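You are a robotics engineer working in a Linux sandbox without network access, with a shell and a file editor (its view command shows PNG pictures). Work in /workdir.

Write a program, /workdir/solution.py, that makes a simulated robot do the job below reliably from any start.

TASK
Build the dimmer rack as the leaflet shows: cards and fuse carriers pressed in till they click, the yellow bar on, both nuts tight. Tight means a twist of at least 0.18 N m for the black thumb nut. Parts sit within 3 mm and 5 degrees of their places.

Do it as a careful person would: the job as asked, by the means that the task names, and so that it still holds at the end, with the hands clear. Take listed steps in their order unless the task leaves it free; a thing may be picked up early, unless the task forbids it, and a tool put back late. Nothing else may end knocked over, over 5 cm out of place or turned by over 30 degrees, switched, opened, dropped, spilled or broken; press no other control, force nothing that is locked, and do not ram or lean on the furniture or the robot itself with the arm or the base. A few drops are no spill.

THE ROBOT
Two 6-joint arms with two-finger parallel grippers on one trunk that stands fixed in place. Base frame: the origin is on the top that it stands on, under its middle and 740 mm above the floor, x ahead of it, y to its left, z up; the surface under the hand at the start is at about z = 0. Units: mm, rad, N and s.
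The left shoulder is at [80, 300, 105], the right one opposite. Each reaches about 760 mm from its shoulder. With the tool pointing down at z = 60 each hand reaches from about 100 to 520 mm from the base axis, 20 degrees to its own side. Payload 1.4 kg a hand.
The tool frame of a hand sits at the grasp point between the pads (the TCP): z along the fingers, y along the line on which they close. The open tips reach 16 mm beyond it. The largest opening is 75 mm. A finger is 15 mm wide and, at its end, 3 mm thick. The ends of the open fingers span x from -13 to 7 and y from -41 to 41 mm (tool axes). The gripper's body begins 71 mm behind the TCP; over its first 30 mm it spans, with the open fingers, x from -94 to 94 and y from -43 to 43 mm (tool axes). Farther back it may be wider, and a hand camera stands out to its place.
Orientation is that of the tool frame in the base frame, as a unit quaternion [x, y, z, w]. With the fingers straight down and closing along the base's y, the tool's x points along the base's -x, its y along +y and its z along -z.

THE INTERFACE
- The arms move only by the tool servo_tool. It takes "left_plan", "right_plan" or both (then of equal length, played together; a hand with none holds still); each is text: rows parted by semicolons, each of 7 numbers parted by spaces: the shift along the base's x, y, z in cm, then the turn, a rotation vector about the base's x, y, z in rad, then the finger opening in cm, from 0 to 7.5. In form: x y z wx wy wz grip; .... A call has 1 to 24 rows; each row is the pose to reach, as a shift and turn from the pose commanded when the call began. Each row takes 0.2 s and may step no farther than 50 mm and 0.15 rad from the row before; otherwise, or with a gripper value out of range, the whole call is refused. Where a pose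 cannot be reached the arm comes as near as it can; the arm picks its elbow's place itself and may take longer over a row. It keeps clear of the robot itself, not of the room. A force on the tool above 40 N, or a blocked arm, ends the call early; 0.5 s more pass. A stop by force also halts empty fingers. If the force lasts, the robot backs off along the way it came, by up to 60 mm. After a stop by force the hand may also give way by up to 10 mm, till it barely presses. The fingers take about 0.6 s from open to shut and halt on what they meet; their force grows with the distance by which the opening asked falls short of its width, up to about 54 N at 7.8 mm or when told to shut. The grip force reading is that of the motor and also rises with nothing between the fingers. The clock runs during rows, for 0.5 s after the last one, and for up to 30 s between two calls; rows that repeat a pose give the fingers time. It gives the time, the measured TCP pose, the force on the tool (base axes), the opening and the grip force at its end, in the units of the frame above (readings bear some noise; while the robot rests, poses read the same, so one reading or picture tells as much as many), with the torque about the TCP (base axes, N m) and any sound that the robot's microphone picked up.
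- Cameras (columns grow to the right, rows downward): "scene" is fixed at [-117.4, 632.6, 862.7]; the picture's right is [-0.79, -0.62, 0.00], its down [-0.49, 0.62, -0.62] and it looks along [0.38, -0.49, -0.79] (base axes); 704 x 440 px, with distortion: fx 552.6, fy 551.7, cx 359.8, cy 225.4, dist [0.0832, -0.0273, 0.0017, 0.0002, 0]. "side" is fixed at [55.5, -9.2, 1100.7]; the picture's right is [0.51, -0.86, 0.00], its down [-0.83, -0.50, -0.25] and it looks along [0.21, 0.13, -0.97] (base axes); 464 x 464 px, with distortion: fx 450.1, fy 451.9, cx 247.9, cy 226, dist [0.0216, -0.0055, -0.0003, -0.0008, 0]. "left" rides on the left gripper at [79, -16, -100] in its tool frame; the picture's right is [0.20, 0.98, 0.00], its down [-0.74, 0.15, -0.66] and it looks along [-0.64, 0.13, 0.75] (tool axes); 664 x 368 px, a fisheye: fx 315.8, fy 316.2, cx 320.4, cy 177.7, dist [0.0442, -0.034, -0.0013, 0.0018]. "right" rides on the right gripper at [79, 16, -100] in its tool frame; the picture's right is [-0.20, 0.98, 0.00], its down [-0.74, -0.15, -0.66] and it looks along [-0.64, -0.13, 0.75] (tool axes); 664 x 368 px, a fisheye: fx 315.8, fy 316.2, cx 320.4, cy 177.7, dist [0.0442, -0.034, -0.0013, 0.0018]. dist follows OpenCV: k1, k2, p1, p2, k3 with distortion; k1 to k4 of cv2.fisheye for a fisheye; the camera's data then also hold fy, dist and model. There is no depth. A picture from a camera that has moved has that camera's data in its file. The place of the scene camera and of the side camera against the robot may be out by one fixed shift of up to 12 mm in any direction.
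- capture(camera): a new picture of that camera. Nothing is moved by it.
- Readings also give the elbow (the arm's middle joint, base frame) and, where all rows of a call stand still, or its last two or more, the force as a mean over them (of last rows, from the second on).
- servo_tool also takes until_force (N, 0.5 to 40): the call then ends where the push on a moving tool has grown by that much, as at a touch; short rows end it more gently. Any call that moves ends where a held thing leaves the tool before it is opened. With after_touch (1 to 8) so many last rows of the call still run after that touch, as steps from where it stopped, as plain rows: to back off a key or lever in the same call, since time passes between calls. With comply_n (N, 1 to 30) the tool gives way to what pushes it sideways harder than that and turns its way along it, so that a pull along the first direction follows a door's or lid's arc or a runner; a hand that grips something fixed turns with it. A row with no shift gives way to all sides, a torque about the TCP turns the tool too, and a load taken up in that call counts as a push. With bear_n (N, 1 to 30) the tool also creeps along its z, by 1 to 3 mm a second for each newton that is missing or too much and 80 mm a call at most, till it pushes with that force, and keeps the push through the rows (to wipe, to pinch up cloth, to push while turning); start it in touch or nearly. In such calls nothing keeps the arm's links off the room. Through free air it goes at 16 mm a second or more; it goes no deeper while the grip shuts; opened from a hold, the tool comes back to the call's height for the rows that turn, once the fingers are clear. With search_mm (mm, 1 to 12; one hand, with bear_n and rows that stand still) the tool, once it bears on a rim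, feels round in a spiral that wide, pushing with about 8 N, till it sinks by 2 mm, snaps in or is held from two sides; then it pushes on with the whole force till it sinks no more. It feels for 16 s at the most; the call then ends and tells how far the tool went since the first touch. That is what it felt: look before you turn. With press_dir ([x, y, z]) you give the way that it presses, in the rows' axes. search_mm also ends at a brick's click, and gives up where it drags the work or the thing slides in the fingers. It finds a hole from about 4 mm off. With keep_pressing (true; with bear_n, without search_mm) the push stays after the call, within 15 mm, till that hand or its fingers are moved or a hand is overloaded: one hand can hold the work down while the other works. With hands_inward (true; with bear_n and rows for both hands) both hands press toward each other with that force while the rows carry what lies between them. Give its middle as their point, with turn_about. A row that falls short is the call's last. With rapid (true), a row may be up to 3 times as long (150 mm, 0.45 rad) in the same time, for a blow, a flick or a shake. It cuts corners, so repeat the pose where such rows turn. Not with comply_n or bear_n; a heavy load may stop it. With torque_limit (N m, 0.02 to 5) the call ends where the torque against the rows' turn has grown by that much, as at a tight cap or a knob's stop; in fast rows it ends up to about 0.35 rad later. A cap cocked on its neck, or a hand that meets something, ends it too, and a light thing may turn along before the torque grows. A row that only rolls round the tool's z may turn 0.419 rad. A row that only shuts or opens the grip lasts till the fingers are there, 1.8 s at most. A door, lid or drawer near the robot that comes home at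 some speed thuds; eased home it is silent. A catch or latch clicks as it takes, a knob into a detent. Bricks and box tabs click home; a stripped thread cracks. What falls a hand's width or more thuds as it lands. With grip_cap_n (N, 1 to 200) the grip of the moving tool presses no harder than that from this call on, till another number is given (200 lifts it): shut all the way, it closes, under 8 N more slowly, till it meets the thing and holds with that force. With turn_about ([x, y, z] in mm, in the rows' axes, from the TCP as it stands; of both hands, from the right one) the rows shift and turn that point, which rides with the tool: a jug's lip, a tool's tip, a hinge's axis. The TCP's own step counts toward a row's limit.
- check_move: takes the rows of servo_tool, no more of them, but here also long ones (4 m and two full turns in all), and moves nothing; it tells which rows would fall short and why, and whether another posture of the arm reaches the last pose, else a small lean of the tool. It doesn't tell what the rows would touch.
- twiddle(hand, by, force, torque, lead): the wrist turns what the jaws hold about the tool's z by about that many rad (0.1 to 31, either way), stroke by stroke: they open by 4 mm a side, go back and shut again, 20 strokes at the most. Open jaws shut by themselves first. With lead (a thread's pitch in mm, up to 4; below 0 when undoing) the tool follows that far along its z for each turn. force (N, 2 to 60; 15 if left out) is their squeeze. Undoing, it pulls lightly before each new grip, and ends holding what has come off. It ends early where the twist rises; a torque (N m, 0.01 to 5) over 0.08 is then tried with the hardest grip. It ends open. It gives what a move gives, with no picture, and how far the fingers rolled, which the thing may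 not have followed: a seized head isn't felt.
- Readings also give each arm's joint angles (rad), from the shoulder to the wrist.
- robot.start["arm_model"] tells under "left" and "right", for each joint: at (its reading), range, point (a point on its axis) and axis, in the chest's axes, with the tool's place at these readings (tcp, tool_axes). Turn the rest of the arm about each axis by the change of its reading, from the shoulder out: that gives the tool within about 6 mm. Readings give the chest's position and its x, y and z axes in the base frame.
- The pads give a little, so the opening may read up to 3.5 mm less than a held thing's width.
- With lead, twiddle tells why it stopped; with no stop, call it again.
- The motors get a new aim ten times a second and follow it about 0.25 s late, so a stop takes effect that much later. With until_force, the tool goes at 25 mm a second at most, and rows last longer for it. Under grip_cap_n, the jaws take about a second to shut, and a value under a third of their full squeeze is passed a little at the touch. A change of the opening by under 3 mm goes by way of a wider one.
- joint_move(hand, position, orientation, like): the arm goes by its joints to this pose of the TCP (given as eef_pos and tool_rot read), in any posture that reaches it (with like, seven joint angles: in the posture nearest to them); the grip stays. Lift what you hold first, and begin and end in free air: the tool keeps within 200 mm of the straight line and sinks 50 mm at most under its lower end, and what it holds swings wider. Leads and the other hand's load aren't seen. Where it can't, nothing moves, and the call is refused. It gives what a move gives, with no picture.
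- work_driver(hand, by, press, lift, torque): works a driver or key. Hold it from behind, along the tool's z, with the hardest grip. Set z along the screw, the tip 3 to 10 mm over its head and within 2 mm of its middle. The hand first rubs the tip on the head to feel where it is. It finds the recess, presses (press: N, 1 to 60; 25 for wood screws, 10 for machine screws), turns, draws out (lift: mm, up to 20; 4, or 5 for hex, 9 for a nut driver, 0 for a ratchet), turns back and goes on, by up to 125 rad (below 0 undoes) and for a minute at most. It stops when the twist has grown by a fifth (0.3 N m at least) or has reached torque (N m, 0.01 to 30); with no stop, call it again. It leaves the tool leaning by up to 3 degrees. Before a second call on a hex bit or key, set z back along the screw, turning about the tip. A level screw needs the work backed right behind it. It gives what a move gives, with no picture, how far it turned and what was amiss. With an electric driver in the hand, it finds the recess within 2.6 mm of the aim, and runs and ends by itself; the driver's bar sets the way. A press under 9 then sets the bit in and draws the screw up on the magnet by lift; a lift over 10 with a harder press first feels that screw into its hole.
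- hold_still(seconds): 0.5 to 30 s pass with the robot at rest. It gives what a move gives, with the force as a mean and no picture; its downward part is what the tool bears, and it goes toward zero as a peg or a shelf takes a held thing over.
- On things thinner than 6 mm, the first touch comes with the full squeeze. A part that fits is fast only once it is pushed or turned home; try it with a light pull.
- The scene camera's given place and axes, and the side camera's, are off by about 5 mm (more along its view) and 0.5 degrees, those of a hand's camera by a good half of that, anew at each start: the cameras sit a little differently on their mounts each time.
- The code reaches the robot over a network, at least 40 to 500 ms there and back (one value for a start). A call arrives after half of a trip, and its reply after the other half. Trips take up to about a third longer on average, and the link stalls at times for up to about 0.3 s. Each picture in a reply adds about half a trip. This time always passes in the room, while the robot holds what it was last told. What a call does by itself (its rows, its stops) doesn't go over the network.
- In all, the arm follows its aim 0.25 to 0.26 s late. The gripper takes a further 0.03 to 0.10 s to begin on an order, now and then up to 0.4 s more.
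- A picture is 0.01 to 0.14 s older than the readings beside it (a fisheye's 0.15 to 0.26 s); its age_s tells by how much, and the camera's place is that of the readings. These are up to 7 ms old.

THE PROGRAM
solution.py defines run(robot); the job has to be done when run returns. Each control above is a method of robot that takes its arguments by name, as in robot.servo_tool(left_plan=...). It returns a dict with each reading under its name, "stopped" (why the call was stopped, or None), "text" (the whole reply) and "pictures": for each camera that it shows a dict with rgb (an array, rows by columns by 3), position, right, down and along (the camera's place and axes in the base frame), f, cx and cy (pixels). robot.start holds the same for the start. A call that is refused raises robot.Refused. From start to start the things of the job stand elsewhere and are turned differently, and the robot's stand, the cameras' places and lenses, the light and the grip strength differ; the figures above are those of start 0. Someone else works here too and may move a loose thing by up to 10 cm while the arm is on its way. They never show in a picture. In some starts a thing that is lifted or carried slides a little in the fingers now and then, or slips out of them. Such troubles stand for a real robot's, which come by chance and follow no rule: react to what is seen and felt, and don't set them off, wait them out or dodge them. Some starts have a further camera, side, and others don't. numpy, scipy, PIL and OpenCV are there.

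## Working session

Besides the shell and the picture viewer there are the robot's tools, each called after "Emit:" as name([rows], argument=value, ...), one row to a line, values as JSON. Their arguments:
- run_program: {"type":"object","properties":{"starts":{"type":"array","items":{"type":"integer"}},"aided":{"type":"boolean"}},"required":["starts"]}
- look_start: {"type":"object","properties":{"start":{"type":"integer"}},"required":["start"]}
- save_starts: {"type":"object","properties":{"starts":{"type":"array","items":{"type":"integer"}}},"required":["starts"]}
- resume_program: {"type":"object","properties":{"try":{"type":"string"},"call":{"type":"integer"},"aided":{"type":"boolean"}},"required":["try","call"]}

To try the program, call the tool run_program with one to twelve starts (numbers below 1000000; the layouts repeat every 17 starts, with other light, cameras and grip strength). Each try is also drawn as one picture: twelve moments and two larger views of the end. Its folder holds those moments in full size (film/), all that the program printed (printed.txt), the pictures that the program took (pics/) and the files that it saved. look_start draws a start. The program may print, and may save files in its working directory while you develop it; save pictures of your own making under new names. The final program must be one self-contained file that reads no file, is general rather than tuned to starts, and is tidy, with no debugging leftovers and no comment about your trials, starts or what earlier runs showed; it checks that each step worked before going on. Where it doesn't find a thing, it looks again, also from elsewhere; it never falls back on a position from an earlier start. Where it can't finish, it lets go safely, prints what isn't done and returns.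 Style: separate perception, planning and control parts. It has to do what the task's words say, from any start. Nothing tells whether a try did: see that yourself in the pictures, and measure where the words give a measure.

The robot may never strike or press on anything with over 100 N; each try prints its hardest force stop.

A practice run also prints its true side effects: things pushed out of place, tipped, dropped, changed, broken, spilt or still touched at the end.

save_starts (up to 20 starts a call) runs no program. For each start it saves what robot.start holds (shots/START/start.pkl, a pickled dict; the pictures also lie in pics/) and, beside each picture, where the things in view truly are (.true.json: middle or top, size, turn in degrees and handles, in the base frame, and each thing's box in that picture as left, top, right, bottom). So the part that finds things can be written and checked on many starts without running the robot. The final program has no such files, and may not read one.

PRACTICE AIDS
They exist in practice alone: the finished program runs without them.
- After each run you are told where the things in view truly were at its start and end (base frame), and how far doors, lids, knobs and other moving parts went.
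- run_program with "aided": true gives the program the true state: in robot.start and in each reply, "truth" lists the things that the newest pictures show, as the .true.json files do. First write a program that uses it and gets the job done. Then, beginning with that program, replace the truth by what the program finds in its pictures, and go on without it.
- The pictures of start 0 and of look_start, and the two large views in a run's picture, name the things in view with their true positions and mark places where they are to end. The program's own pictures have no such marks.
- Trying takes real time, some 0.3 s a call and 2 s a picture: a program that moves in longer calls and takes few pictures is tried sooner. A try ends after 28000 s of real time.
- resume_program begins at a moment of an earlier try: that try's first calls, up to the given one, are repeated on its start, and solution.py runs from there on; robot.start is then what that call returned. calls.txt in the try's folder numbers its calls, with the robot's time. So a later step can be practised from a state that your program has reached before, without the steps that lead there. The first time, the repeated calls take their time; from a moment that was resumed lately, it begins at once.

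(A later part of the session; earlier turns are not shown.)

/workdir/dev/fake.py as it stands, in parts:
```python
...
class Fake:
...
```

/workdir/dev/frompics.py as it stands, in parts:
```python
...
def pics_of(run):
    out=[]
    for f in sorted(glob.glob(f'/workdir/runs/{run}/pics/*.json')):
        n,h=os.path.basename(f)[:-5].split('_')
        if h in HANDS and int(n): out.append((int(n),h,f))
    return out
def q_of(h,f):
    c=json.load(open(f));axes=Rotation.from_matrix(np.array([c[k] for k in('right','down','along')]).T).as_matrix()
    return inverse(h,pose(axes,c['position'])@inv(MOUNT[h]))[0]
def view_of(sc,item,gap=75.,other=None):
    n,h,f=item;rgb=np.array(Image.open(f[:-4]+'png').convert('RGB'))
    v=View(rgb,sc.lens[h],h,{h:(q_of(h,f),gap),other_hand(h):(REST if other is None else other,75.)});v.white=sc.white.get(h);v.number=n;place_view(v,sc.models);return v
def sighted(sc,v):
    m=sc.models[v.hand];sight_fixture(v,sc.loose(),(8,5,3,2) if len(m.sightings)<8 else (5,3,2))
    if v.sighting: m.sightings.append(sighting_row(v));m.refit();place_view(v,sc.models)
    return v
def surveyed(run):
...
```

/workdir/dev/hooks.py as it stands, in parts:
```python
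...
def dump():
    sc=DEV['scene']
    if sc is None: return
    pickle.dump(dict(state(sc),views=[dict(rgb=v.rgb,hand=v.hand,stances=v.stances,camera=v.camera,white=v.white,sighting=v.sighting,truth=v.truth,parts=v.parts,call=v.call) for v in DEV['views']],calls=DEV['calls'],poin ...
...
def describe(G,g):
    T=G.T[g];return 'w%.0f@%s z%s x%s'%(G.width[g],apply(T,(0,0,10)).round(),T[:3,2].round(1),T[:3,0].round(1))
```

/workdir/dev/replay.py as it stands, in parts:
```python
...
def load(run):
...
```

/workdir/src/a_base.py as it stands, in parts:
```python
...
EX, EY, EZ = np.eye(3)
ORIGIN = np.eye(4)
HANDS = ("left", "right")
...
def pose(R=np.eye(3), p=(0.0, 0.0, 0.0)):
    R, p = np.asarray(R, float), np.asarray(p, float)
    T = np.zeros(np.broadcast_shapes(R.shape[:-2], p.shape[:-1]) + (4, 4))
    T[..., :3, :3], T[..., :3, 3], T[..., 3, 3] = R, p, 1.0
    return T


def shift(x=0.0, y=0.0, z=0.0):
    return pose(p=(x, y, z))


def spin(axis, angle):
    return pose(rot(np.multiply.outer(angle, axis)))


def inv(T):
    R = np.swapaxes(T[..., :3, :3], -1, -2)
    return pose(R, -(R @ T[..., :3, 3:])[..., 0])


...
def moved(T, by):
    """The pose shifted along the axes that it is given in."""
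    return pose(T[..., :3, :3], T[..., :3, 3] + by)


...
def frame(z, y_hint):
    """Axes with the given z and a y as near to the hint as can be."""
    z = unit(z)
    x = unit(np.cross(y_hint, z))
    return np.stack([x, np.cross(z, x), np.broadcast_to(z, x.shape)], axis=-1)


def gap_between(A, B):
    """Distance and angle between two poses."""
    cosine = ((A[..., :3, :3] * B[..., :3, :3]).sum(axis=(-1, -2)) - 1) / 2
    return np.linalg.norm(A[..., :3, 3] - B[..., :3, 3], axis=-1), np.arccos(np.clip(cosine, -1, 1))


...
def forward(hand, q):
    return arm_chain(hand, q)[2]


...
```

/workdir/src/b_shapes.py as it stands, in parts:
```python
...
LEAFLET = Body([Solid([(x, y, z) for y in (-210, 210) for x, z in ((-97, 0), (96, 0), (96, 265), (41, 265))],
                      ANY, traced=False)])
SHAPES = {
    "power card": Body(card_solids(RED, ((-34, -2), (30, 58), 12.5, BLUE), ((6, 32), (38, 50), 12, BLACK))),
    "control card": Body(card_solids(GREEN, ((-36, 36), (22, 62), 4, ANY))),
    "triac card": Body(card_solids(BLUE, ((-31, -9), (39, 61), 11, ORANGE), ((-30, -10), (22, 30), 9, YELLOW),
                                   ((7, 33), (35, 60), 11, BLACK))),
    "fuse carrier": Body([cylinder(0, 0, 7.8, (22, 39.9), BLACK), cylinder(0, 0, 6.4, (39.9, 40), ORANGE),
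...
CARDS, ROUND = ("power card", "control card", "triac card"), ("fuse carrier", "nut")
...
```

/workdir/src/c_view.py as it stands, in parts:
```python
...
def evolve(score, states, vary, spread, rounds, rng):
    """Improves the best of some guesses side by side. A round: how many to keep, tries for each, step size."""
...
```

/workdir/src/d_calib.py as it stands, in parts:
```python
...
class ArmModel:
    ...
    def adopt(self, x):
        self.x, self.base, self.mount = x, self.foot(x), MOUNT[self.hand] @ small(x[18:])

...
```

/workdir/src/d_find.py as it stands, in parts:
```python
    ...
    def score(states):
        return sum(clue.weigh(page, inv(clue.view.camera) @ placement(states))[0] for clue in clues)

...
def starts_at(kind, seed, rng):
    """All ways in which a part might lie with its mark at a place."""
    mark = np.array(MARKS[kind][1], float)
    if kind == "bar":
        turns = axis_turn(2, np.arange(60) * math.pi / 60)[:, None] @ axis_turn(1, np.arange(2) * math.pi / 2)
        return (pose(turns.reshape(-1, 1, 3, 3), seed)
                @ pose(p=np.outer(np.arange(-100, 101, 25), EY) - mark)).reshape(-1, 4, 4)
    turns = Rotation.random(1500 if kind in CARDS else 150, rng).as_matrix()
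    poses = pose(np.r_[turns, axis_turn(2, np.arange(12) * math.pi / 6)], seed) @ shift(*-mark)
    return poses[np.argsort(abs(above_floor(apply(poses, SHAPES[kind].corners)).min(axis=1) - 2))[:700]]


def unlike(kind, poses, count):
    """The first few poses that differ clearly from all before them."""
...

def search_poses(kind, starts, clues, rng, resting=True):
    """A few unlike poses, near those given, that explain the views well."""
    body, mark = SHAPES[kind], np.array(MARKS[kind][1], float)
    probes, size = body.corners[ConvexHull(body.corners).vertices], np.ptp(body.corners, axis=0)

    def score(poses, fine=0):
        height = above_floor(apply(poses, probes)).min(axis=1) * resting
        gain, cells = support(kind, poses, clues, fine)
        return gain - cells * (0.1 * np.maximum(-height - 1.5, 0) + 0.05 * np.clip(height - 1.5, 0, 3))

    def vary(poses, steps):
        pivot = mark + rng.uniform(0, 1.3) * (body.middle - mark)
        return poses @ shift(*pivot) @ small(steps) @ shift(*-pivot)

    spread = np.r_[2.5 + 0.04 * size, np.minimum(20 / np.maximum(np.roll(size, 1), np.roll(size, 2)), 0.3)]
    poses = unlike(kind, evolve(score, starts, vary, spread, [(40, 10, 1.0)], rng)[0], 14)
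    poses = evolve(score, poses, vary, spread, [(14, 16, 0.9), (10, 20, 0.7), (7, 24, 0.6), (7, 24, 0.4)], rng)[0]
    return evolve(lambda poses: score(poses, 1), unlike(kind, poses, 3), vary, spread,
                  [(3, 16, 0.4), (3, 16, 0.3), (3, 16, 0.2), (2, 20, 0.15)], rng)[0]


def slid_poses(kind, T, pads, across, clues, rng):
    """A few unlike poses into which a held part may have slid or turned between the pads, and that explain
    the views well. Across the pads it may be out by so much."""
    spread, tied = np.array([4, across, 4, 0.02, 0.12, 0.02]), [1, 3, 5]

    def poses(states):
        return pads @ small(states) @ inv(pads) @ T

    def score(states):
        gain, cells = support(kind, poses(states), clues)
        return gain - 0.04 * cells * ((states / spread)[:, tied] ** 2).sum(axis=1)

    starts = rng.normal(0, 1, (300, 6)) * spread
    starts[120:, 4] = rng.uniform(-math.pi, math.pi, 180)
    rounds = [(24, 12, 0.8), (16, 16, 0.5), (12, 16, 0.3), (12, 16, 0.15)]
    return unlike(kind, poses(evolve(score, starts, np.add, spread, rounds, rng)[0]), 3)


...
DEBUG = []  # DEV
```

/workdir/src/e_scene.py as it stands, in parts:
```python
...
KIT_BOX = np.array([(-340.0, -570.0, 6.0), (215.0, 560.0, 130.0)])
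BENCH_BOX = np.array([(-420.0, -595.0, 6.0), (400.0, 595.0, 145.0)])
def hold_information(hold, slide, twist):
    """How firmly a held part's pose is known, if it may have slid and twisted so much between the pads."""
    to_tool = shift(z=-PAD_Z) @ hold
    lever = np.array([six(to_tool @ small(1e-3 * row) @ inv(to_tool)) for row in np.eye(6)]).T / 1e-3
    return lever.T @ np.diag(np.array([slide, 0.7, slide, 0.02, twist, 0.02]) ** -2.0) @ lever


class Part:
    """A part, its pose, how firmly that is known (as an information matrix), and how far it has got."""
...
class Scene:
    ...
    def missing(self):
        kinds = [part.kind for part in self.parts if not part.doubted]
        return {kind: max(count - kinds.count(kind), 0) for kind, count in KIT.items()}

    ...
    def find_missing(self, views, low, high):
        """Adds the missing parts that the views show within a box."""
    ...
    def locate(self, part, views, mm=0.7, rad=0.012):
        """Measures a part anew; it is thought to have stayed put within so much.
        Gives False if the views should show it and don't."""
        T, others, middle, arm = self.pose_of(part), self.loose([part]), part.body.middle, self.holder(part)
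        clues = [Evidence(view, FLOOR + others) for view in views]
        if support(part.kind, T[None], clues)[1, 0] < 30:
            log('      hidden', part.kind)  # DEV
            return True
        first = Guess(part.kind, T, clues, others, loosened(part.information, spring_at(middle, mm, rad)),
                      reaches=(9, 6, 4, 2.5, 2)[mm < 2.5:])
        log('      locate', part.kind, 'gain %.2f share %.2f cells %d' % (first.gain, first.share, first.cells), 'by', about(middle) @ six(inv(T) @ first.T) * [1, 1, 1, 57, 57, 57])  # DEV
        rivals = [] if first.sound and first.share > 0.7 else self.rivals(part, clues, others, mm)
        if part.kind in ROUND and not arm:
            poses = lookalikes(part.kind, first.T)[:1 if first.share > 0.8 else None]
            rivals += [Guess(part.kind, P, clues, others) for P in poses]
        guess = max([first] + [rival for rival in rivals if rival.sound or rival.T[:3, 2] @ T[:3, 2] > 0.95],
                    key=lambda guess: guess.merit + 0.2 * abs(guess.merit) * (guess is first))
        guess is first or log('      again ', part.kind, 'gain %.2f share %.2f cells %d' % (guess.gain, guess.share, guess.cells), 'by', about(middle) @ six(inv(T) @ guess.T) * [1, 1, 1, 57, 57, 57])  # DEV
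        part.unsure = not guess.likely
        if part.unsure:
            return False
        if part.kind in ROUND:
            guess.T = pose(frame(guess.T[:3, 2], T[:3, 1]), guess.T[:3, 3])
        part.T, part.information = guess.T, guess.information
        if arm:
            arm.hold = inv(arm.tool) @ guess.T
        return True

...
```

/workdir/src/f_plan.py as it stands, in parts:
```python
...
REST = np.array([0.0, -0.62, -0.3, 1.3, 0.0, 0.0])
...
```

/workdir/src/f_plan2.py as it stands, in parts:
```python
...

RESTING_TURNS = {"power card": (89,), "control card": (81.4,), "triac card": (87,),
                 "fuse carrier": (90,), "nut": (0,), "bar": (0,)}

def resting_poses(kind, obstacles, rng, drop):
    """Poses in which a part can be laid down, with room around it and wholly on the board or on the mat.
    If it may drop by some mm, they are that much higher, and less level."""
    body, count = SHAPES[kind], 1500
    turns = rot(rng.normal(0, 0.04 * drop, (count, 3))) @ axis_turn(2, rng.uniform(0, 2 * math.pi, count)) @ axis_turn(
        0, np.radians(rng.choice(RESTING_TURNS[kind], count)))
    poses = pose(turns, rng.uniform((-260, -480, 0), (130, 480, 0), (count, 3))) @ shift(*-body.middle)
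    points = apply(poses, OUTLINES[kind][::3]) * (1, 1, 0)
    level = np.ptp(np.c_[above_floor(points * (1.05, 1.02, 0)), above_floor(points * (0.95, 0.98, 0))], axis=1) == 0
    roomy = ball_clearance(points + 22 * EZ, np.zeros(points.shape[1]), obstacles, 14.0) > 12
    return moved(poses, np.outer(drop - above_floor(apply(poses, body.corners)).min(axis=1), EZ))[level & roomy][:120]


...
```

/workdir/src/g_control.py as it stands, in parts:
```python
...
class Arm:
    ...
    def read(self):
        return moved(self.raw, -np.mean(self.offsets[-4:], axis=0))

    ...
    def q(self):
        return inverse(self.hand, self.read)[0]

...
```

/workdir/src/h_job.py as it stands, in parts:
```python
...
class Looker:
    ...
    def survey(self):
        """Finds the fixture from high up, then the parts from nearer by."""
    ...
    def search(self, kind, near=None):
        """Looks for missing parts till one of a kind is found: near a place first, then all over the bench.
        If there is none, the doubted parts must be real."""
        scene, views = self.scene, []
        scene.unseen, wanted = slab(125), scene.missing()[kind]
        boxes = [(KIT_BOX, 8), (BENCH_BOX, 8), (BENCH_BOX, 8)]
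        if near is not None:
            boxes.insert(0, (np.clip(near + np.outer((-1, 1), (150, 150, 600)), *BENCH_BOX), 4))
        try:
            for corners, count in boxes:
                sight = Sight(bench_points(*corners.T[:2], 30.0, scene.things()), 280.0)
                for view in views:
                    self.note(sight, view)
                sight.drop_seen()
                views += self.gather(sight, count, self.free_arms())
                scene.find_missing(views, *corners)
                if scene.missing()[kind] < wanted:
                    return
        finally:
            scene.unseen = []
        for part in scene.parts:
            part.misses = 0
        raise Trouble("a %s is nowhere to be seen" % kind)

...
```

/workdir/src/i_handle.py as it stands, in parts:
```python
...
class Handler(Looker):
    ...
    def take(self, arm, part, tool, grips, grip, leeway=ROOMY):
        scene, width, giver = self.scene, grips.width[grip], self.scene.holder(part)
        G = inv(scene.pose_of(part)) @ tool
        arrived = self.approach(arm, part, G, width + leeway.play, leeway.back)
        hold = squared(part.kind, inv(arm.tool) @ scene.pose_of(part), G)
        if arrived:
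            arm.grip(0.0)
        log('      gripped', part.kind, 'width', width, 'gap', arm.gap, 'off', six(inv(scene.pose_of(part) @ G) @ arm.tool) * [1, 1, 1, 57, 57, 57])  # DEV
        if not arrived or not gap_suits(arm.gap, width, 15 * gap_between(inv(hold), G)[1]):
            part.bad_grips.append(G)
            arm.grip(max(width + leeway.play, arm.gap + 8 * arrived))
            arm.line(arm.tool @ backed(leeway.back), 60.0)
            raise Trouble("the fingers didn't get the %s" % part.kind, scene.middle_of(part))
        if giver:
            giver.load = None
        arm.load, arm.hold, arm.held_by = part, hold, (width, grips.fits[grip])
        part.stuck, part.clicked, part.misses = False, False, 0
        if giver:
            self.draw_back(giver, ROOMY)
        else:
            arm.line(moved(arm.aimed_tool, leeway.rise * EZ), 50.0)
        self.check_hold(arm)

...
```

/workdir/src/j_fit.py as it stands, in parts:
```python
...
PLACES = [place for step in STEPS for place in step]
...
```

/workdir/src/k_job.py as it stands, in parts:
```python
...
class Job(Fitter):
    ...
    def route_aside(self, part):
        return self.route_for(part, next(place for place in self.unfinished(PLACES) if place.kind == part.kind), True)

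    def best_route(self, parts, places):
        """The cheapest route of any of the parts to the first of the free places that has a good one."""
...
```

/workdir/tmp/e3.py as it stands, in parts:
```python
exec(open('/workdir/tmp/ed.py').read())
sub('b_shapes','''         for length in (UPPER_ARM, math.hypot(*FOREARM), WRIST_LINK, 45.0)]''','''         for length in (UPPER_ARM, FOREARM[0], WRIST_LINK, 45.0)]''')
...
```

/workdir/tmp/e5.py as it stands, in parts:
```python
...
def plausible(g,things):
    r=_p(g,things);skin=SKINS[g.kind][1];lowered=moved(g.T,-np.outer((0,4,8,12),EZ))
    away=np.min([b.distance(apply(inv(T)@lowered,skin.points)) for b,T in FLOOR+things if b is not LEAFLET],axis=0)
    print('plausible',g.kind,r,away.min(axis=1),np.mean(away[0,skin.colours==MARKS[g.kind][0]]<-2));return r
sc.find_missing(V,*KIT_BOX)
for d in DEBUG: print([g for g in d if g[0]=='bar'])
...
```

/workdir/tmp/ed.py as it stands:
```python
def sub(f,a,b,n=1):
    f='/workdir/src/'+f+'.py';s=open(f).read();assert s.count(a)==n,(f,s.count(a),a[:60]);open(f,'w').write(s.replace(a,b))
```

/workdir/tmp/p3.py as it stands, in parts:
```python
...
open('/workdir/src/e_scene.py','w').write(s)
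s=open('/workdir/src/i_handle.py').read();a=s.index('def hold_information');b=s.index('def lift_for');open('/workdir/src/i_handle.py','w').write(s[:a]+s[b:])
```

View /workdir/tmp/a.png

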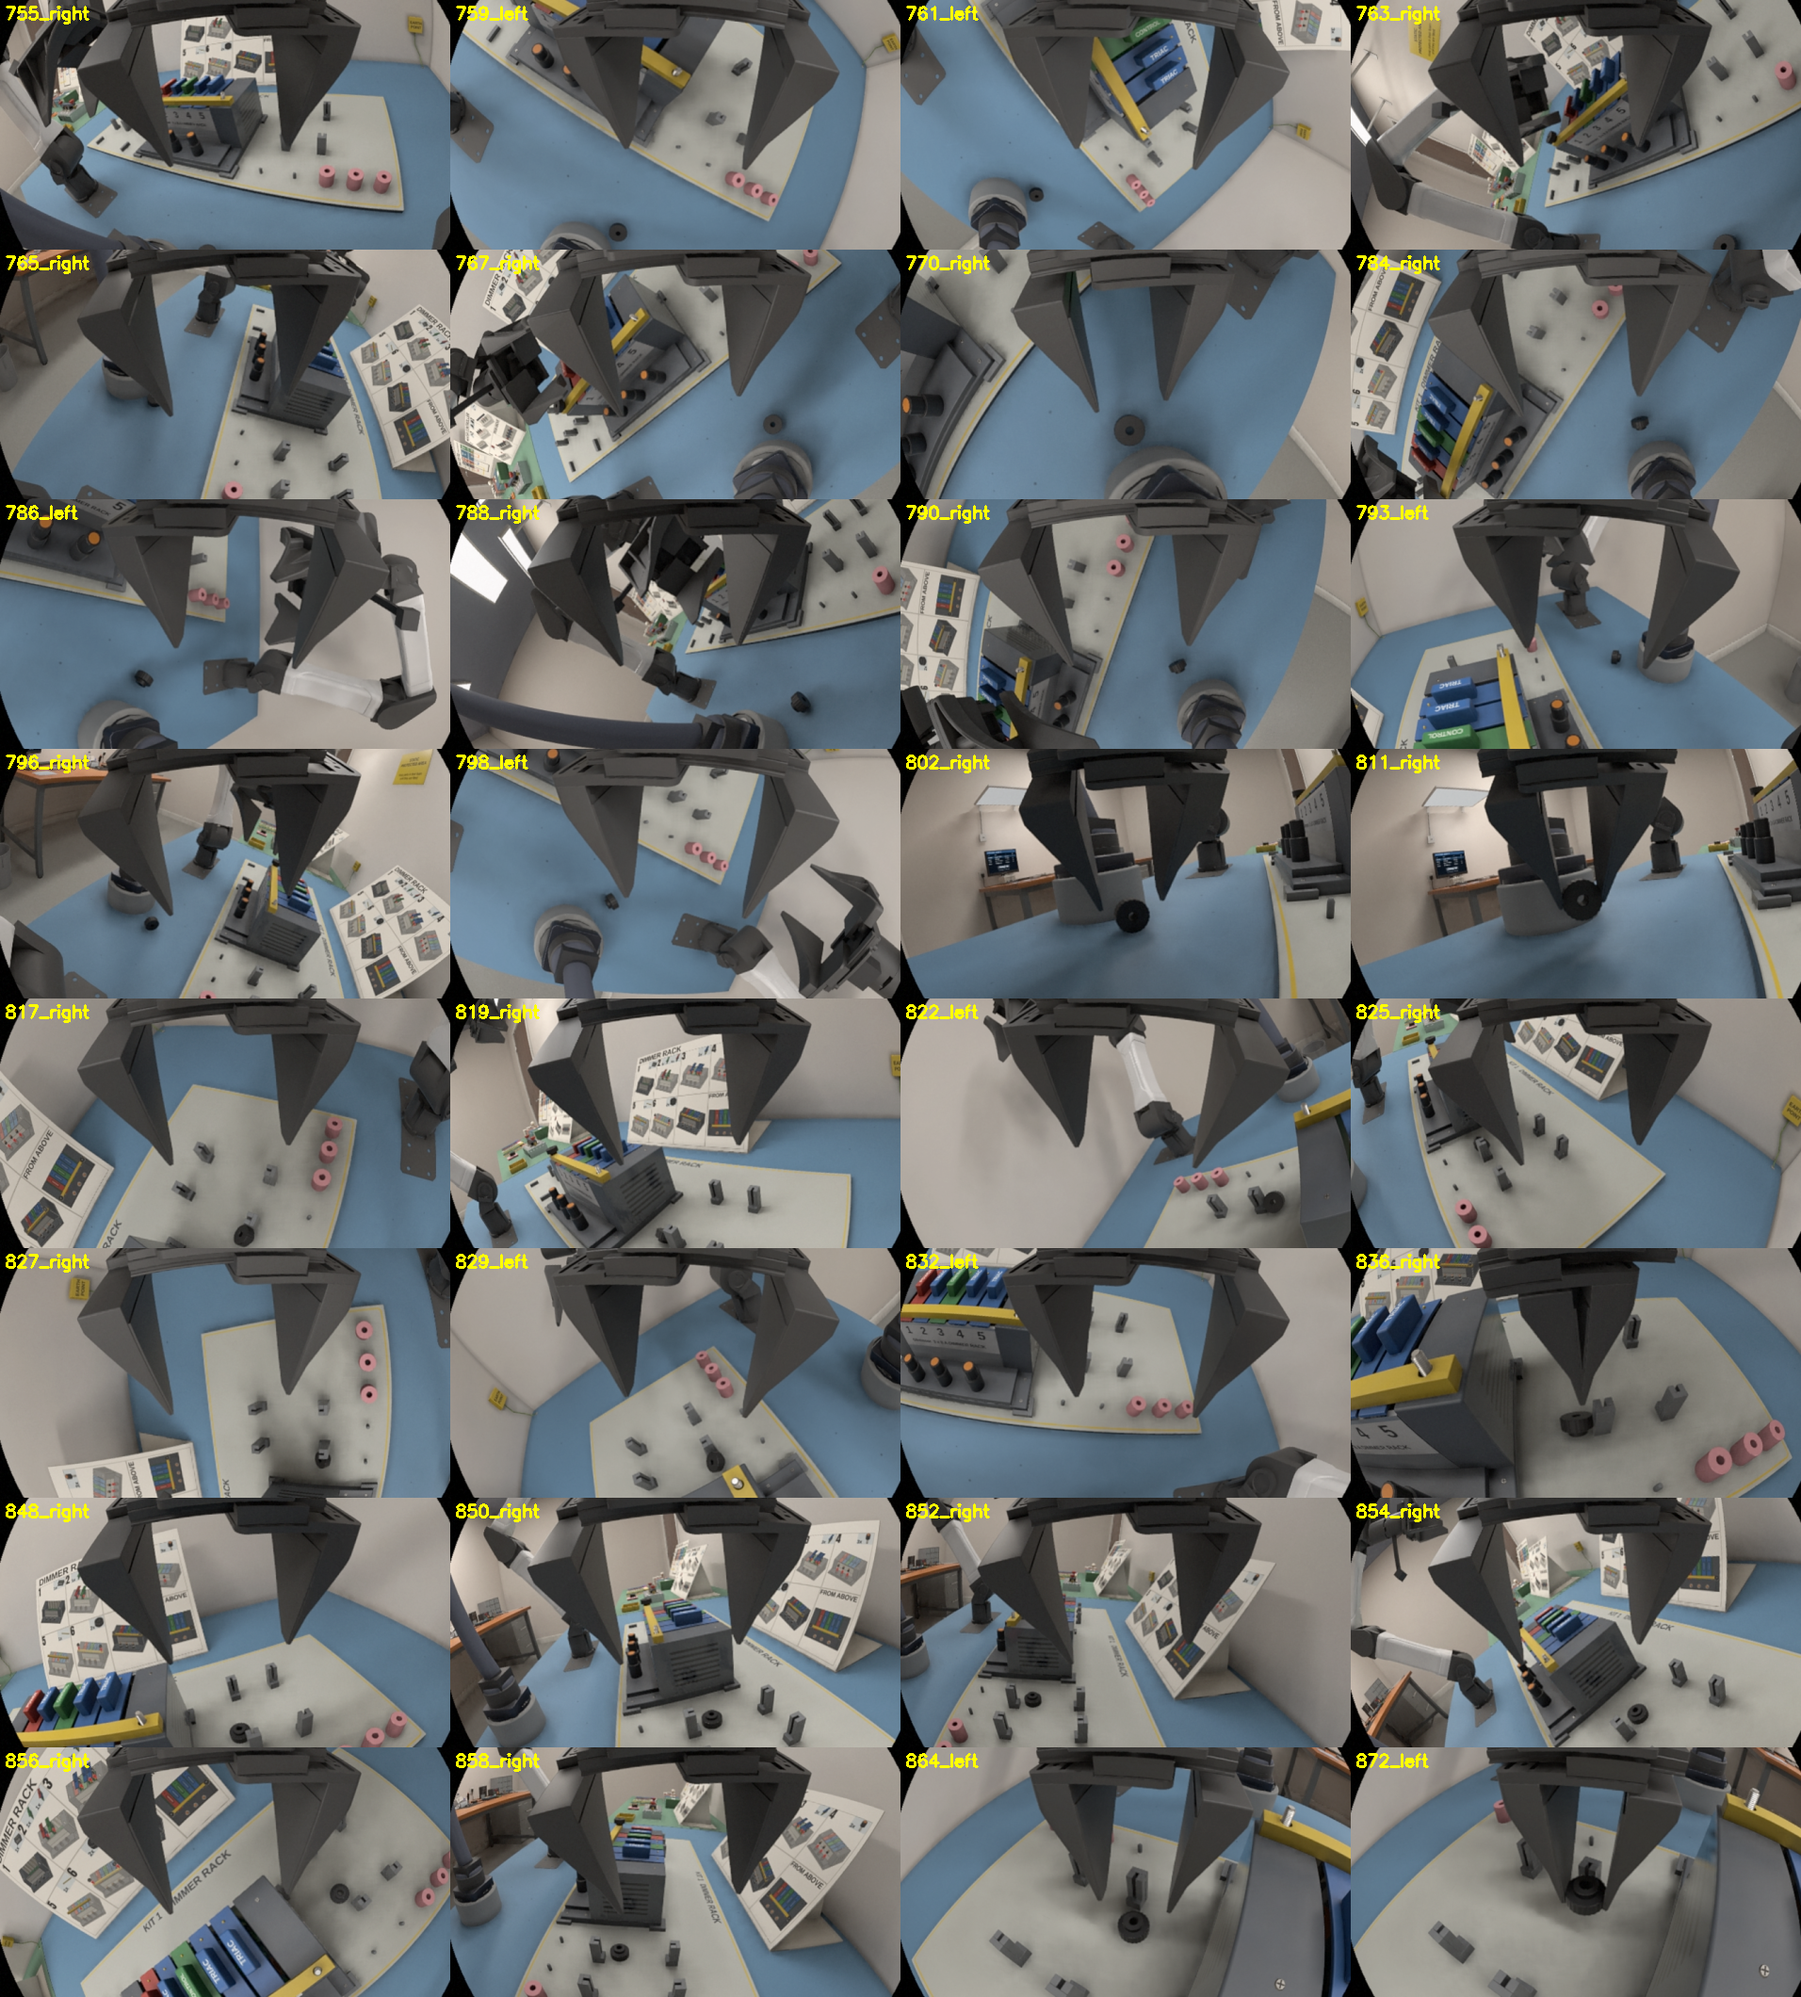

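```bash
cd /workdir; cat > tmp/sh2.py <<'E'
import sys,glob,cv2,numpy as np
run,a,b=sys.argv[1],int(sys.argv[2]),int(sys.argv[3])
fs=[f for f in sorted(glob.glob(f'/workdir/runs/{run}/pics/*.png')) if 'left' in f or 'right' in f][2:][a:b]
ims=[]
for f in fs:
    im=cv2.imread(f)[::-1,::-1];im=cv2.resize((255*(im/255)**.8).astype(np.uint8),None,fx=.36,fy=.36,interpolation=cv2.INTER_AREA);cv2.putText(im,f.split('/')[-1][:5],(3,14),0,.5,(0,255,255),2);ims.append(im)
while len(ims)%8: ims.append(ims[0]*0)
cv2.imwrite('/workdir/tmp/a.png',np.vstack([np.hstack(ims[i:i+8]) for i in range(0,len(ims),8)]))
E
python3 tmp/sh2.py 030_start6802 18 114
```

```text
(no output)
```

View /workdir/tmp/a.png

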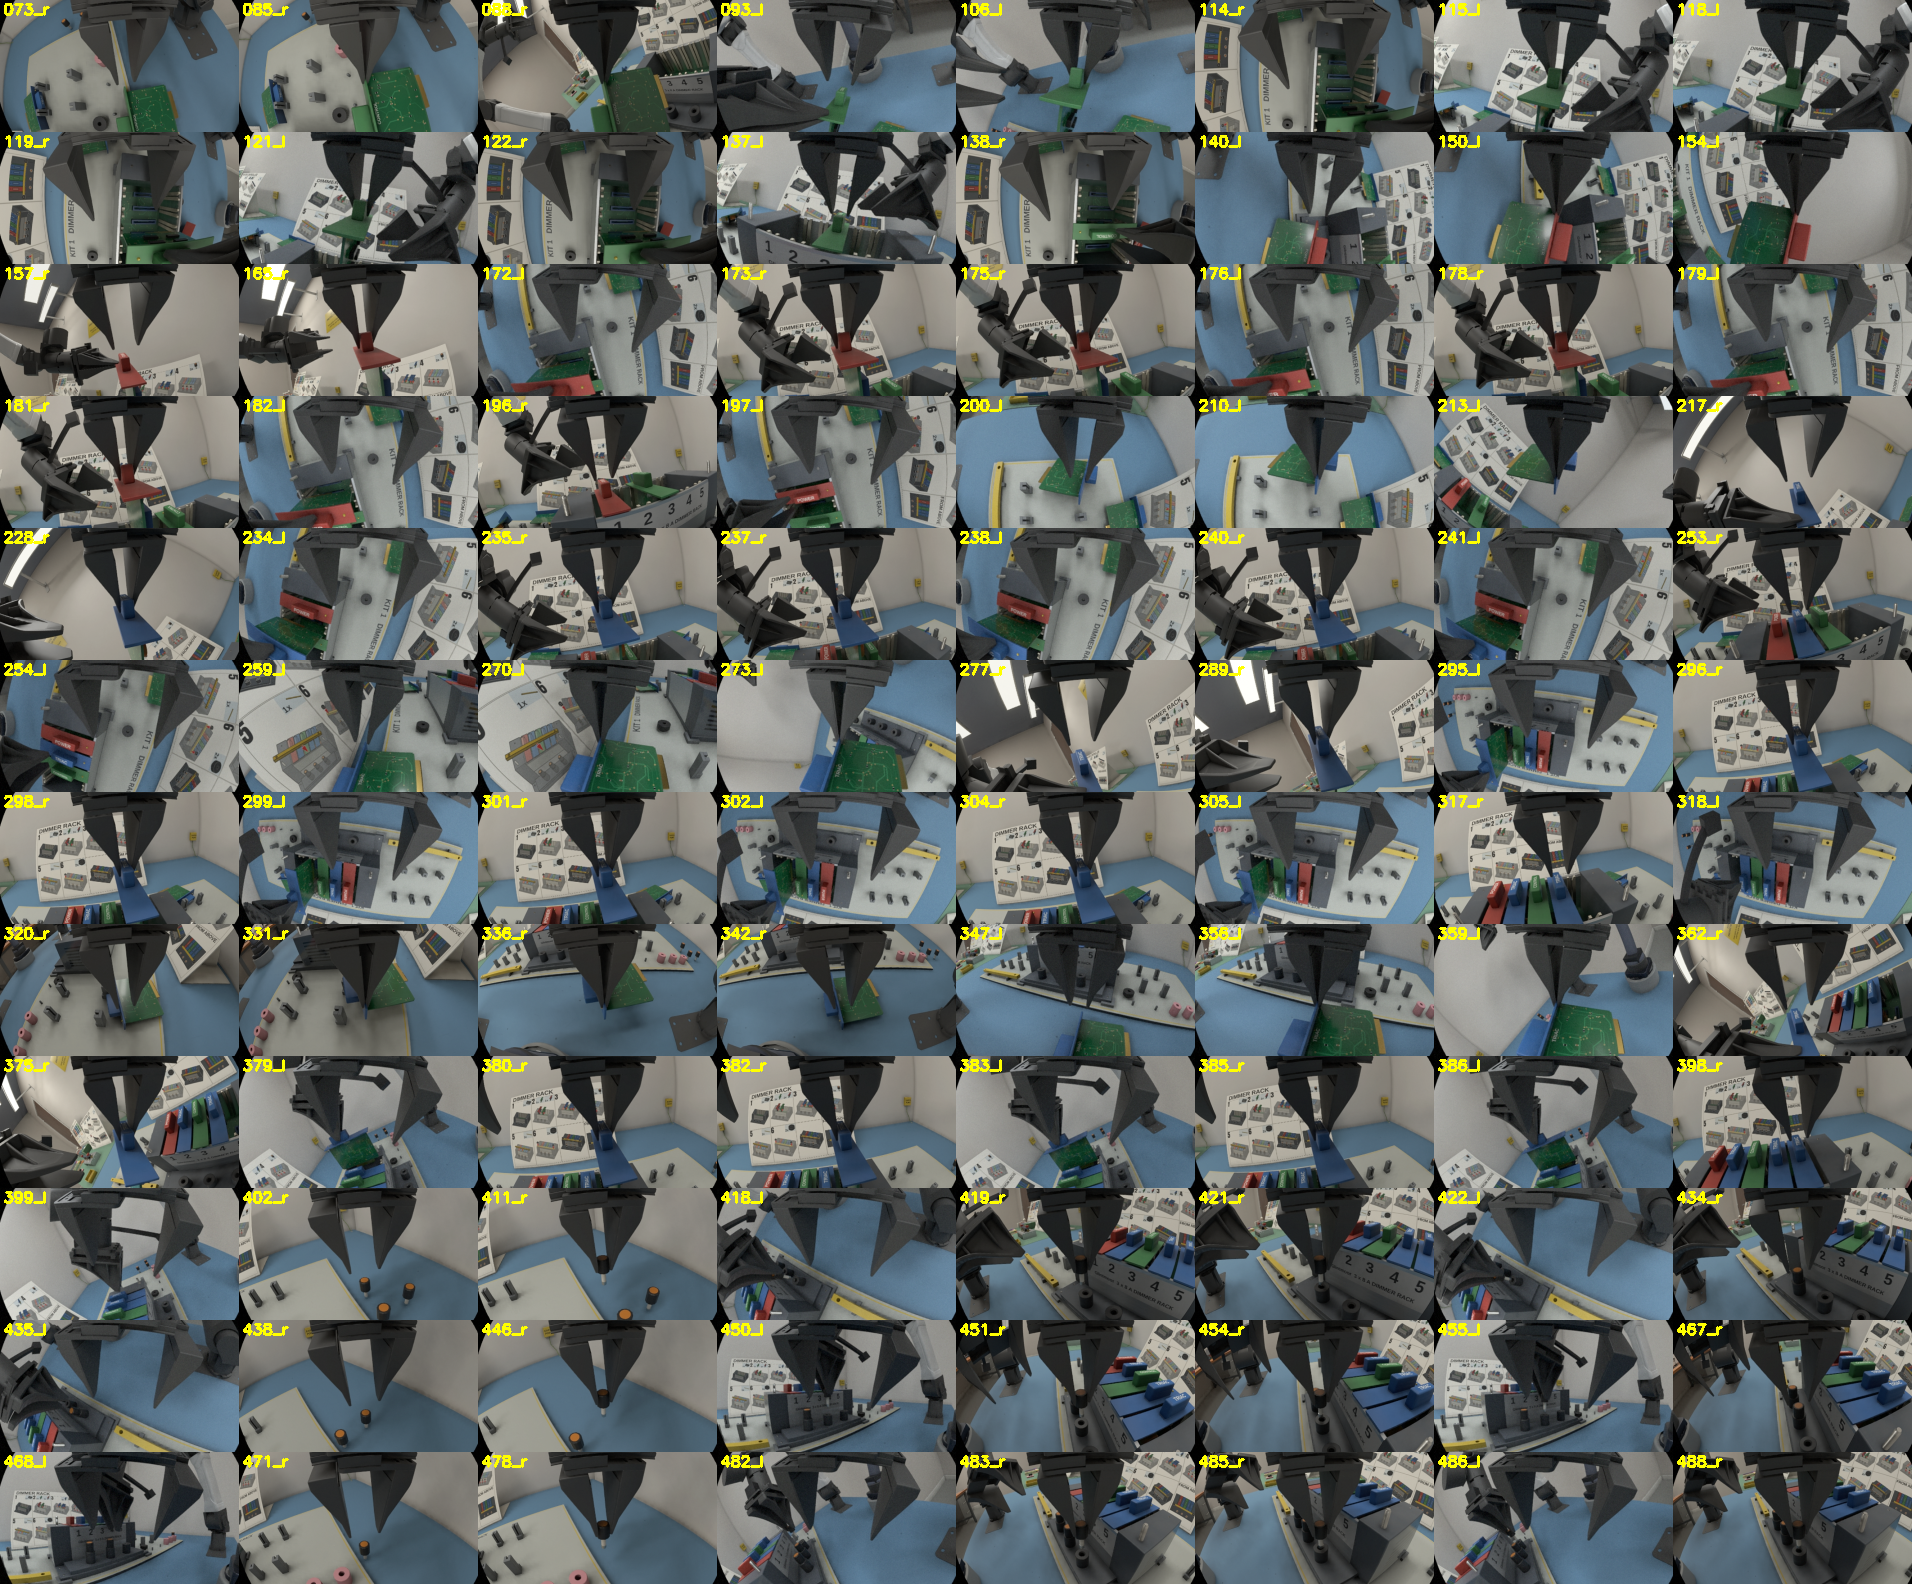

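```bash
cd /workdir; cat >> dev/frompics.py <<'E'
class Recorded(Fake):
    """follows its rows, and shows the recorded pictures in their order"""
    def __init__(s,run):
        Fake.__init__(s,0);s.P=pics_of(run)
        for h in HANDS:
            f=f'/workdir/runs/{run}/pics/000_{h}.json';s.start['pictures'][h].update(json.load(open(f)));s.T[h]=forward(h,q_of(h,f))
        s.start.update(s.rep())
    def capture(s,camera):
        n,h,f=s.P.pop(0);assert h==camera,(n,h,camera);p=json.load(open(f));p['rgb']=np.array(Image.open(f[:-4]+'png').convert('RGB'))
        d=gap_between(s.T[h],forward(h,q_of(h,f)));print('pic',n,h,'off %.0f'%d[0],end='; ',flush=True);return {'pictures':{h:p}}
E
cat > tmp/e8.py <<'E'
exec(open('/workdir/dev/frompics.py').read())
def log(*a):
    if 'found' in a[0]: print(*a)
job=Job(Recorded('030_start6802'));job.survey()
print([g for g in DEBUG[0] if g[0]=='bar'])
E
python3 tmp/e8.py 2>&1 | cut -c1-900
```

```text
pic 7 left off 1; pic 11 left off 2; pic 15 left off 2; pic 21 right off 3; pic 23 right off 2; pic 26 right off 3; pic 31 left off 2; pic 35 left off 3; pic 38 left off 3; pic 40 left off 3; pic 43 left off 3; pic 45 left off 2; pic 49 right off 2; pic 53 right off 2; pic 57 right off 1; pic 60 right off 3; pic 64 right off 3; pic 68 right off 1;    found control card [-168.37 -144.38   18.34] tilt 74 gain 2.45 share 0.93
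   found power card [-158.77   61.71   31.  ] tilt 53 gain 2.38 share 0.93
   found triac card [  97.6  -197.81   19.91] tilt 87 gain 2.26 share 0.87
   found bar [-119.89  252.4    23.43] tilt 177 gain 2.39 share 0.93
   found triac card [140.85 215.43  19.  ] tilt 92 gain 2.18 share 0.87
   found triac card [ 31.96 331.03  37.63] tilt 78 gain 2.14 share 0.76
   found nut [ -88.02 -154.06   15.49] tilt 1 gain 2.19 share 0.90
   found fuse carrier [ -85.3  -441.38   20.54] tilt 0 gain 1.40 share 0.89
   found fuse carrier [ -34.18 -400.11   20.43] tilt 1 gain 1.40 share 0.87
   found fuse carrier [ -90.15 -391.96   20.18] tilt 1 gain 1.39 share 0.83
   found nut [79.05 90.08 15.38] tilt 4 gain 1.35 share 0.89
[('bar', array([-120.,  252.,   23.]), 2, np.float32(2.38), np.float64(0.92), 2880, np.float64(17.3)), ('bar', array([-120.,  252.,   23.]), 2, np.float32(2.38), np.float64(0.91), 2880, np.float64(17.1)), ('bar', array([-120.,  252.,   23.]), 3, np.float32(2.37), np.float64(0.93), 2879, np.float64(17.6)), ('bar', array([-120.,  252.,   23.]), 177, np.float32(2.39), np.float64(0.93), 2887, np.float64(17.7)), ('bar', array([-120.,  252.,   23.]), 1, np.float32(2.37), np.float64(0.91), 2159, np.float64(15.9)), ('bar', array([-120.,  252.,   23.]), 1, np.float32(2.37), np.float64(0.91), 2159, np.float64(15.9))]
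```

```bash
cd /workdir; cat > tmp/e9.py <<'E'
exec(open('/workdir/dev/frompics.py').read())
job,sc,V,P=surveyed('030_start6808')
sc.find_missing(V,*KIT_BOX)
for pl in PLACES[:-1]:
    p=next(p for p in sc.parts if p.kind==pl.kind and not p.place);p.place=pl;p.T=pl.T;p.fast=True
sc.parts=[p for p in sc.parts if p.place]
W=[sighted(sc,view_of(sc,it)) for it in P if 848<=it[0]<=858]
sc.find_missing(W,*KIT_BOX)
pickle.dump(dict(models={h:(m.stand,m.sightings,m.finger_sighting,m.x) for h,m in sc.models.items()},white=sc.white,leaflet=sc.leaflet[0][1],parts=[(p.kind,p.T,p.information,p.place and p.place.name) for p in sc.parts]),open('/workdir/tmp/s6808.pkl','wb'))
nut=sc.parts[-1];pl=PLACES[-1]
for k in range(3):
    t=time.process_time();r=job.best_route([nut],[pl]);print(r and (r.cost,r.action,r.hand,describe(r.grips,r.grip),r.picks.leeway),time.process_time()-t)
it=[i for i in P if i[0]==864][0];v=sighted(sc,view_of(sc,it,42.));print(sc.locate(nut,[v],1.,.02))
it=P[-1];v=sighted(sc,view_of(sc,it,25.));arm=sc.arms['left'];arm.raw=arm.aim=forward('left',q_of('left',it[2]));arm.gap=25.
hold=inv(moved(arm.tool,-40*EZ))@nut.T;print('hold',hold,arm.tool)
arm.load,arm.hold,arm.held_by=nut,hold,(26.,False);nut.information=hold_information(hold,3,.1)
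print(sc.locate(nut,[v],.2,.003),inv(arm.hold))
pickle.dump((arm.raw,arm.hold),open('/workdir/tmp/h6808.pkl','wb'))
for k in range(3):
    t=time.process_time();r=job.best_route([nut],[pl]);print(r and (r.cost,r.action,r.hand,describe(r.grips,r.grip)),time.process_time()-t)
    t=time.process_time();r=job.route_aside(nut);print('aside',r and (r.cost,r.action,r.hand,describe(r.grips,r.grip)),time.process_time()-t)
E
python3 tmp/e9.py | tail -32 | cut -c1-220
```

```text
   found bar [-120.16  251.95   23.5 ] tilt 1 gain 2.28 share 0.88
   found triac card [121.72 -88.66  16.64] tilt 81 gain 1.66 share 0.82
   found nut [-229.68 -159.75    8.06] tilt 1 gain 2.09 share 0.98
   found nut [-221.04 -103.47    7.9 ] tilt 1 gain 1.99 share 0.96
   found fuse carrier [-176.02 -160.81    8.27] tilt 91 gain 2.13 share 0.82
   found fuse carrier [ -71.9  -413.28   20.07] tilt 1 gain 1.37 share 0.89
   found fuse carrier [-122.46 -250.79   29.61] tilt 9 gain 1.33 share 0.69
   found nut [ -26.5  -179.55   15.54] tilt 179 gain 2.30 share 0.90
(np.float64(5.003843530969775), 'pass', 'left', 'w26@[0. 0. 9.] z[-0.  0.  1.] x[-1.  0. -0.]', Leeway(rise=40.0, play=16.0, back=45.0)) 2.114738474999996
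(np.float64(4.988342760719714), 'pass', 'right', 'w26@[0. 0. 9.] z[-0.  0.  1.] x[ 1. -0.  0.]', Leeway(rise=40.0, play=16.0, back=45.0)) 2.012704004999989
(np.float64(5.373977658148822), 'pass', 'right', 'w26@[0. 0. 9.] z[-0.  0.  1.] x[-1.  0. -0.]', Leeway(rise=40.0, play=16.0, back=45.0)) 2.096222750999999
      locate nut gain 2.40 share 0.68 cells 446 by [-0.18 -0.15  0.42 -0.1  -0.8   0.12]
True
hold [[ 0.97 -0.26  0.01 -0.98]
 [ 0.26  0.97  0.    0.83]
 [-0.01 -0.    1.   -6.75]
 [ 0.    0.    0.    1.  ]] [[   0.96    0.28   -0.02  -26.01]
 [   0.28   -0.96   -0.02 -178.3 ]
 [  -0.02    0.01   -1.     55.84]
 [   0.      0.      0.      1.  ]]
      locate nut gain 1.84 share 0.27 cells 423 by [ 0.95 -0.34  1.35  0.42  1.86  0.01]
      again  nut gain 2.12 share 0.58 cells 441 by [-1.1   0.08  8.89 -0.87 -2.96 -1.04]
True [[ 0.97  0.26  0.05  1.29]
 [-0.26  0.97 -0.02 -1.01]
 [-0.05  0.01  1.   -2.22]
 [ 0.    0.    0.    1.  ]]
None 9.739277356000002
aside None 9.408657857999998
None 9.272790458000003
aside None 9.099388797000003
None 9.620792777000005
aside None 9.505675115000017
```

```bash
cd /workdir; cat > tmp/e10.py <<'E'
exec(open('/workdir/tmp/ed.py').read())
sub('d_find','''def search_poses(kind, starts, clues, rng, resting=True):
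    """A few unlike poses, near those given, that explain the views well."""''','''def read_like(kind, poses, like=ORIGIN):
    """The bar looks the same turned over or end for end: it is read so that it differs least from a given pose,
    above all in which side is up."""
    if kind != "bar":
        return poses
    middle = shift(*SHAPES[kind].middle)
    readings = poses[:, None] @ middle @ spin(np.r_[np.zeros((1, 3)), np.eye(3)], math.pi) @ inv(middle)
    likeness = np.einsum("nkij,ij,j->nk", readings[..., :3, :3], like[:3, :3], (0, 1, 3))
    return readings[np.arange(len(poses)), likeness.argmax(axis=1)]


def search_poses(kind, starts, clues, rng):
    """A few unlike poses, near those given, that rest on the bench and explain the views well."""''')
sub('d_find','''.min(axis=1) * resting
''','''.min(axis=1)
''')
sub('d_find','''    return evolve(lambda poses: score(poses, 1), unlike(kind, poses, 3), vary, spread,
                  [(3, 16, 0.4), (3, 16, 0.3), (3, 16, 0.2), (2, 20, 0.15)], rng)[0]''','''    return read_like(kind, evolve(lambda poses: score(poses, 1), unlike(kind, poses, 3), vary, spread,
                                  [(3, 16, 0.4), (3, 16, 0.3), (3, 16, 0.2), (2, 20, 0.15)], rng)[0])''')
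sub('d_find','''    return unlike(kind, poses(evolve(score, starts, np.add, spread, rounds, rng)[0]), 3)''',
'''    return unlike(kind, read_like(kind, poses(evolve(score, starts, np.add, spread, rounds, rng)[0]), T), 3)''')
sub('d_find','''    if kind == "bar":
        # Its ends are alike: it is read the way round that needs the least turn to its place.
        poses = poses @ spin(EZ, math.pi * (poses[:, 1, 1] < 0))
''','')
sub('f_plan2','''RESTING_TURNS = {"power card": (89,), "control card": (81.4,), "triac card": (87,),
                 "fuse carrier": (90,), "nut": (0,), "bar": (0,)}''','''# How a part lies, as a turn about its x in degrees: the better way, and the other one.
RESTING_TURNS = {"power card": (89, -81), "control card": (81.4, -81), "triac card": (87, -81),
                 "fuse carrier": (90, -90), "nut": (0, 180), "bar": (0, 180)}''')
sub('f_plan2','''    If it may drop by some mm, they are that much higher, and less level."""''','''    If it may drop by some mm, they are that much higher, less level, and either way up."""''')
sub('f_plan2','''rng.choice(RESTING_TURNS[kind], count)))''','''rng.choice(RESTING_TURNS[kind][:1 + (drop > 0)], count)))''')
sub('i_handle','''        arm.load, arm.hold, arm.held_by = part, hold, (width, grips.fits[grip])
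''','''        if part.kind in ROUND:
            hold = pose(frame(hold[:3, 2], EY), hold[:3, 3])
        arm.load, arm.hold, arm.held_by = part, hold, (width, grips.fits[grip])
''')
sub('h_job','''        If there is none, the doubted parts must be real."""''','''        If there is none, the doubted parts must be real, and they are found afresh."""''')
sub('h_job','''        for part in scene.parts:
            part.misses = 0
        raise''','''        doubted = [part for part in scene.parts if part.doubted]
        scene.parts = [part for part in scene.parts if not part.doubted]
        if doubted:
            scene.find_missing(views, *BENCH_BOX)
        for part in doubted:
            part.misses = 0
            scene.parts += [part] * (scene.missing()[part.kind] > 0)
        raise''')
E
python3 tmp/e10.py; grep -n "resting=\|resting)" src/*.py; grep -n "self.middle\b" src/b_shapes.py
cat > tmp/e11.py <<'E'
exec(open('/workdir/dev/frompics.py').read())
S=pickle.load(open('/workdir/tmp/s6808.pkl','rb'));job=Job(Fake(0));sc=job.scene
for h,m in sc.models.items(): m.stand,m.sightings,m.finger_sighting,x=S['models'][h];m.adopt(x)
sc.leaflet=[(LEAFLET,S['leaflet'])]
for k,T,i,pl in S['parts']:
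    p=Part(k,T,i);p.place=next((q for q in PLACES if q.name==pl),None);p.fast=bool(pl);sc.parts.append(p)
nut=sc.parts[-1];arm=sc.arms['left'];arm.raw,hold=pickle.load(open('/workdir/tmp/h6808.pkl','rb'));arm.aim=arm.raw;arm.gap=25.
sc.arms['right'].raw=sc.arms['right'].aim=forward('right',REST)
arm.load,arm.held_by=nut,(26.,False)
for arm.hold in (hold,pose(frame(hold[:3,2],EY),hold[:3,3])):
  for k in range(3):
    t=time.process_time();r=job.best_route([nut],PLACES[-1:]);print(r and (r.cost,r.action,r.hand,r.action=='pass' and describe(r.grips,r.take)),time.process_time()-t)
print(SHAPES['bar'].middle,read_like('bar',np.array([shift(1,2,3)@spin(EX,3.1),spin(EY,3.),spin(EZ,2.),spin(EY,1.7)])))
E
python3 tmp/e11.py
```

```text
68:        self.middle = (self.low.min(axis=0) + self.high.max(axis=0)) / 2
69:        self.radius = np.linalg.norm(self.corners - self.middle, axis=1).max()
129:        self.middle, self.areas = body.middle, rows[:, 7] * np.array(
(np.float64(6.069338105753694), 'lay', 'left', False) 5.4253606350000005
(np.float64(6.022010973634332), 'lay', 'left', False) 4.990258466
(np.float64(5.989914807350886), 'lay', 'left', False) 4.868315485000002
(np.float64(3.7700822295805776), 'pass', 'left', 'w26@[-0.  0. 10.] z[-0.3  0.  -1. ] x[ 1.   0.  -0.3]') 0.3825237649999984
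(np.float64(3.400424171510406), 'pass', 'left', 'w26@[-0.  0. 10.] z[-0.3  0.  -1. ] x[ 1.   0.  -0.3]') 0.35588962399999957
(np.float64(3.7479952005573574), 'pass', 'left', 'w26@[-0.  0. 10.] z[-0.3  0.  -1. ] x[ 1.   0.  -0.3]') 0.35569311300000095
[0. 0. 5.] [[[ 1.    0.    0.    1.  ]
  [ 0.    1.    0.04  1.58]
  [ 0.   -0.04  1.   -6.99]
  [ 0.    0.    0.    1.  ]]

 [[ 0.99  0.   -0.14  1.41]
  [ 0.    1.    0.    0.  ]
  [ 0.14  0.    0.99 -9.9 ]
  [ 0.    0.    0.    1.  ]]

 [[ 0.42  0.91  0.    0.  ]
  [-0.91  0.42  0.    0.  ]
  [ 0.    0.    1.    0.  ]
  [ 0.    0.    0.    1.  ]]

 [[ 0.13  0.   -0.99  9.92]
  [ 0.    1.    0.    0.  ]
  [ 0.99  0.    0.13 -1.29]
  [ 0.    0.    0.    1.  ]]]
```

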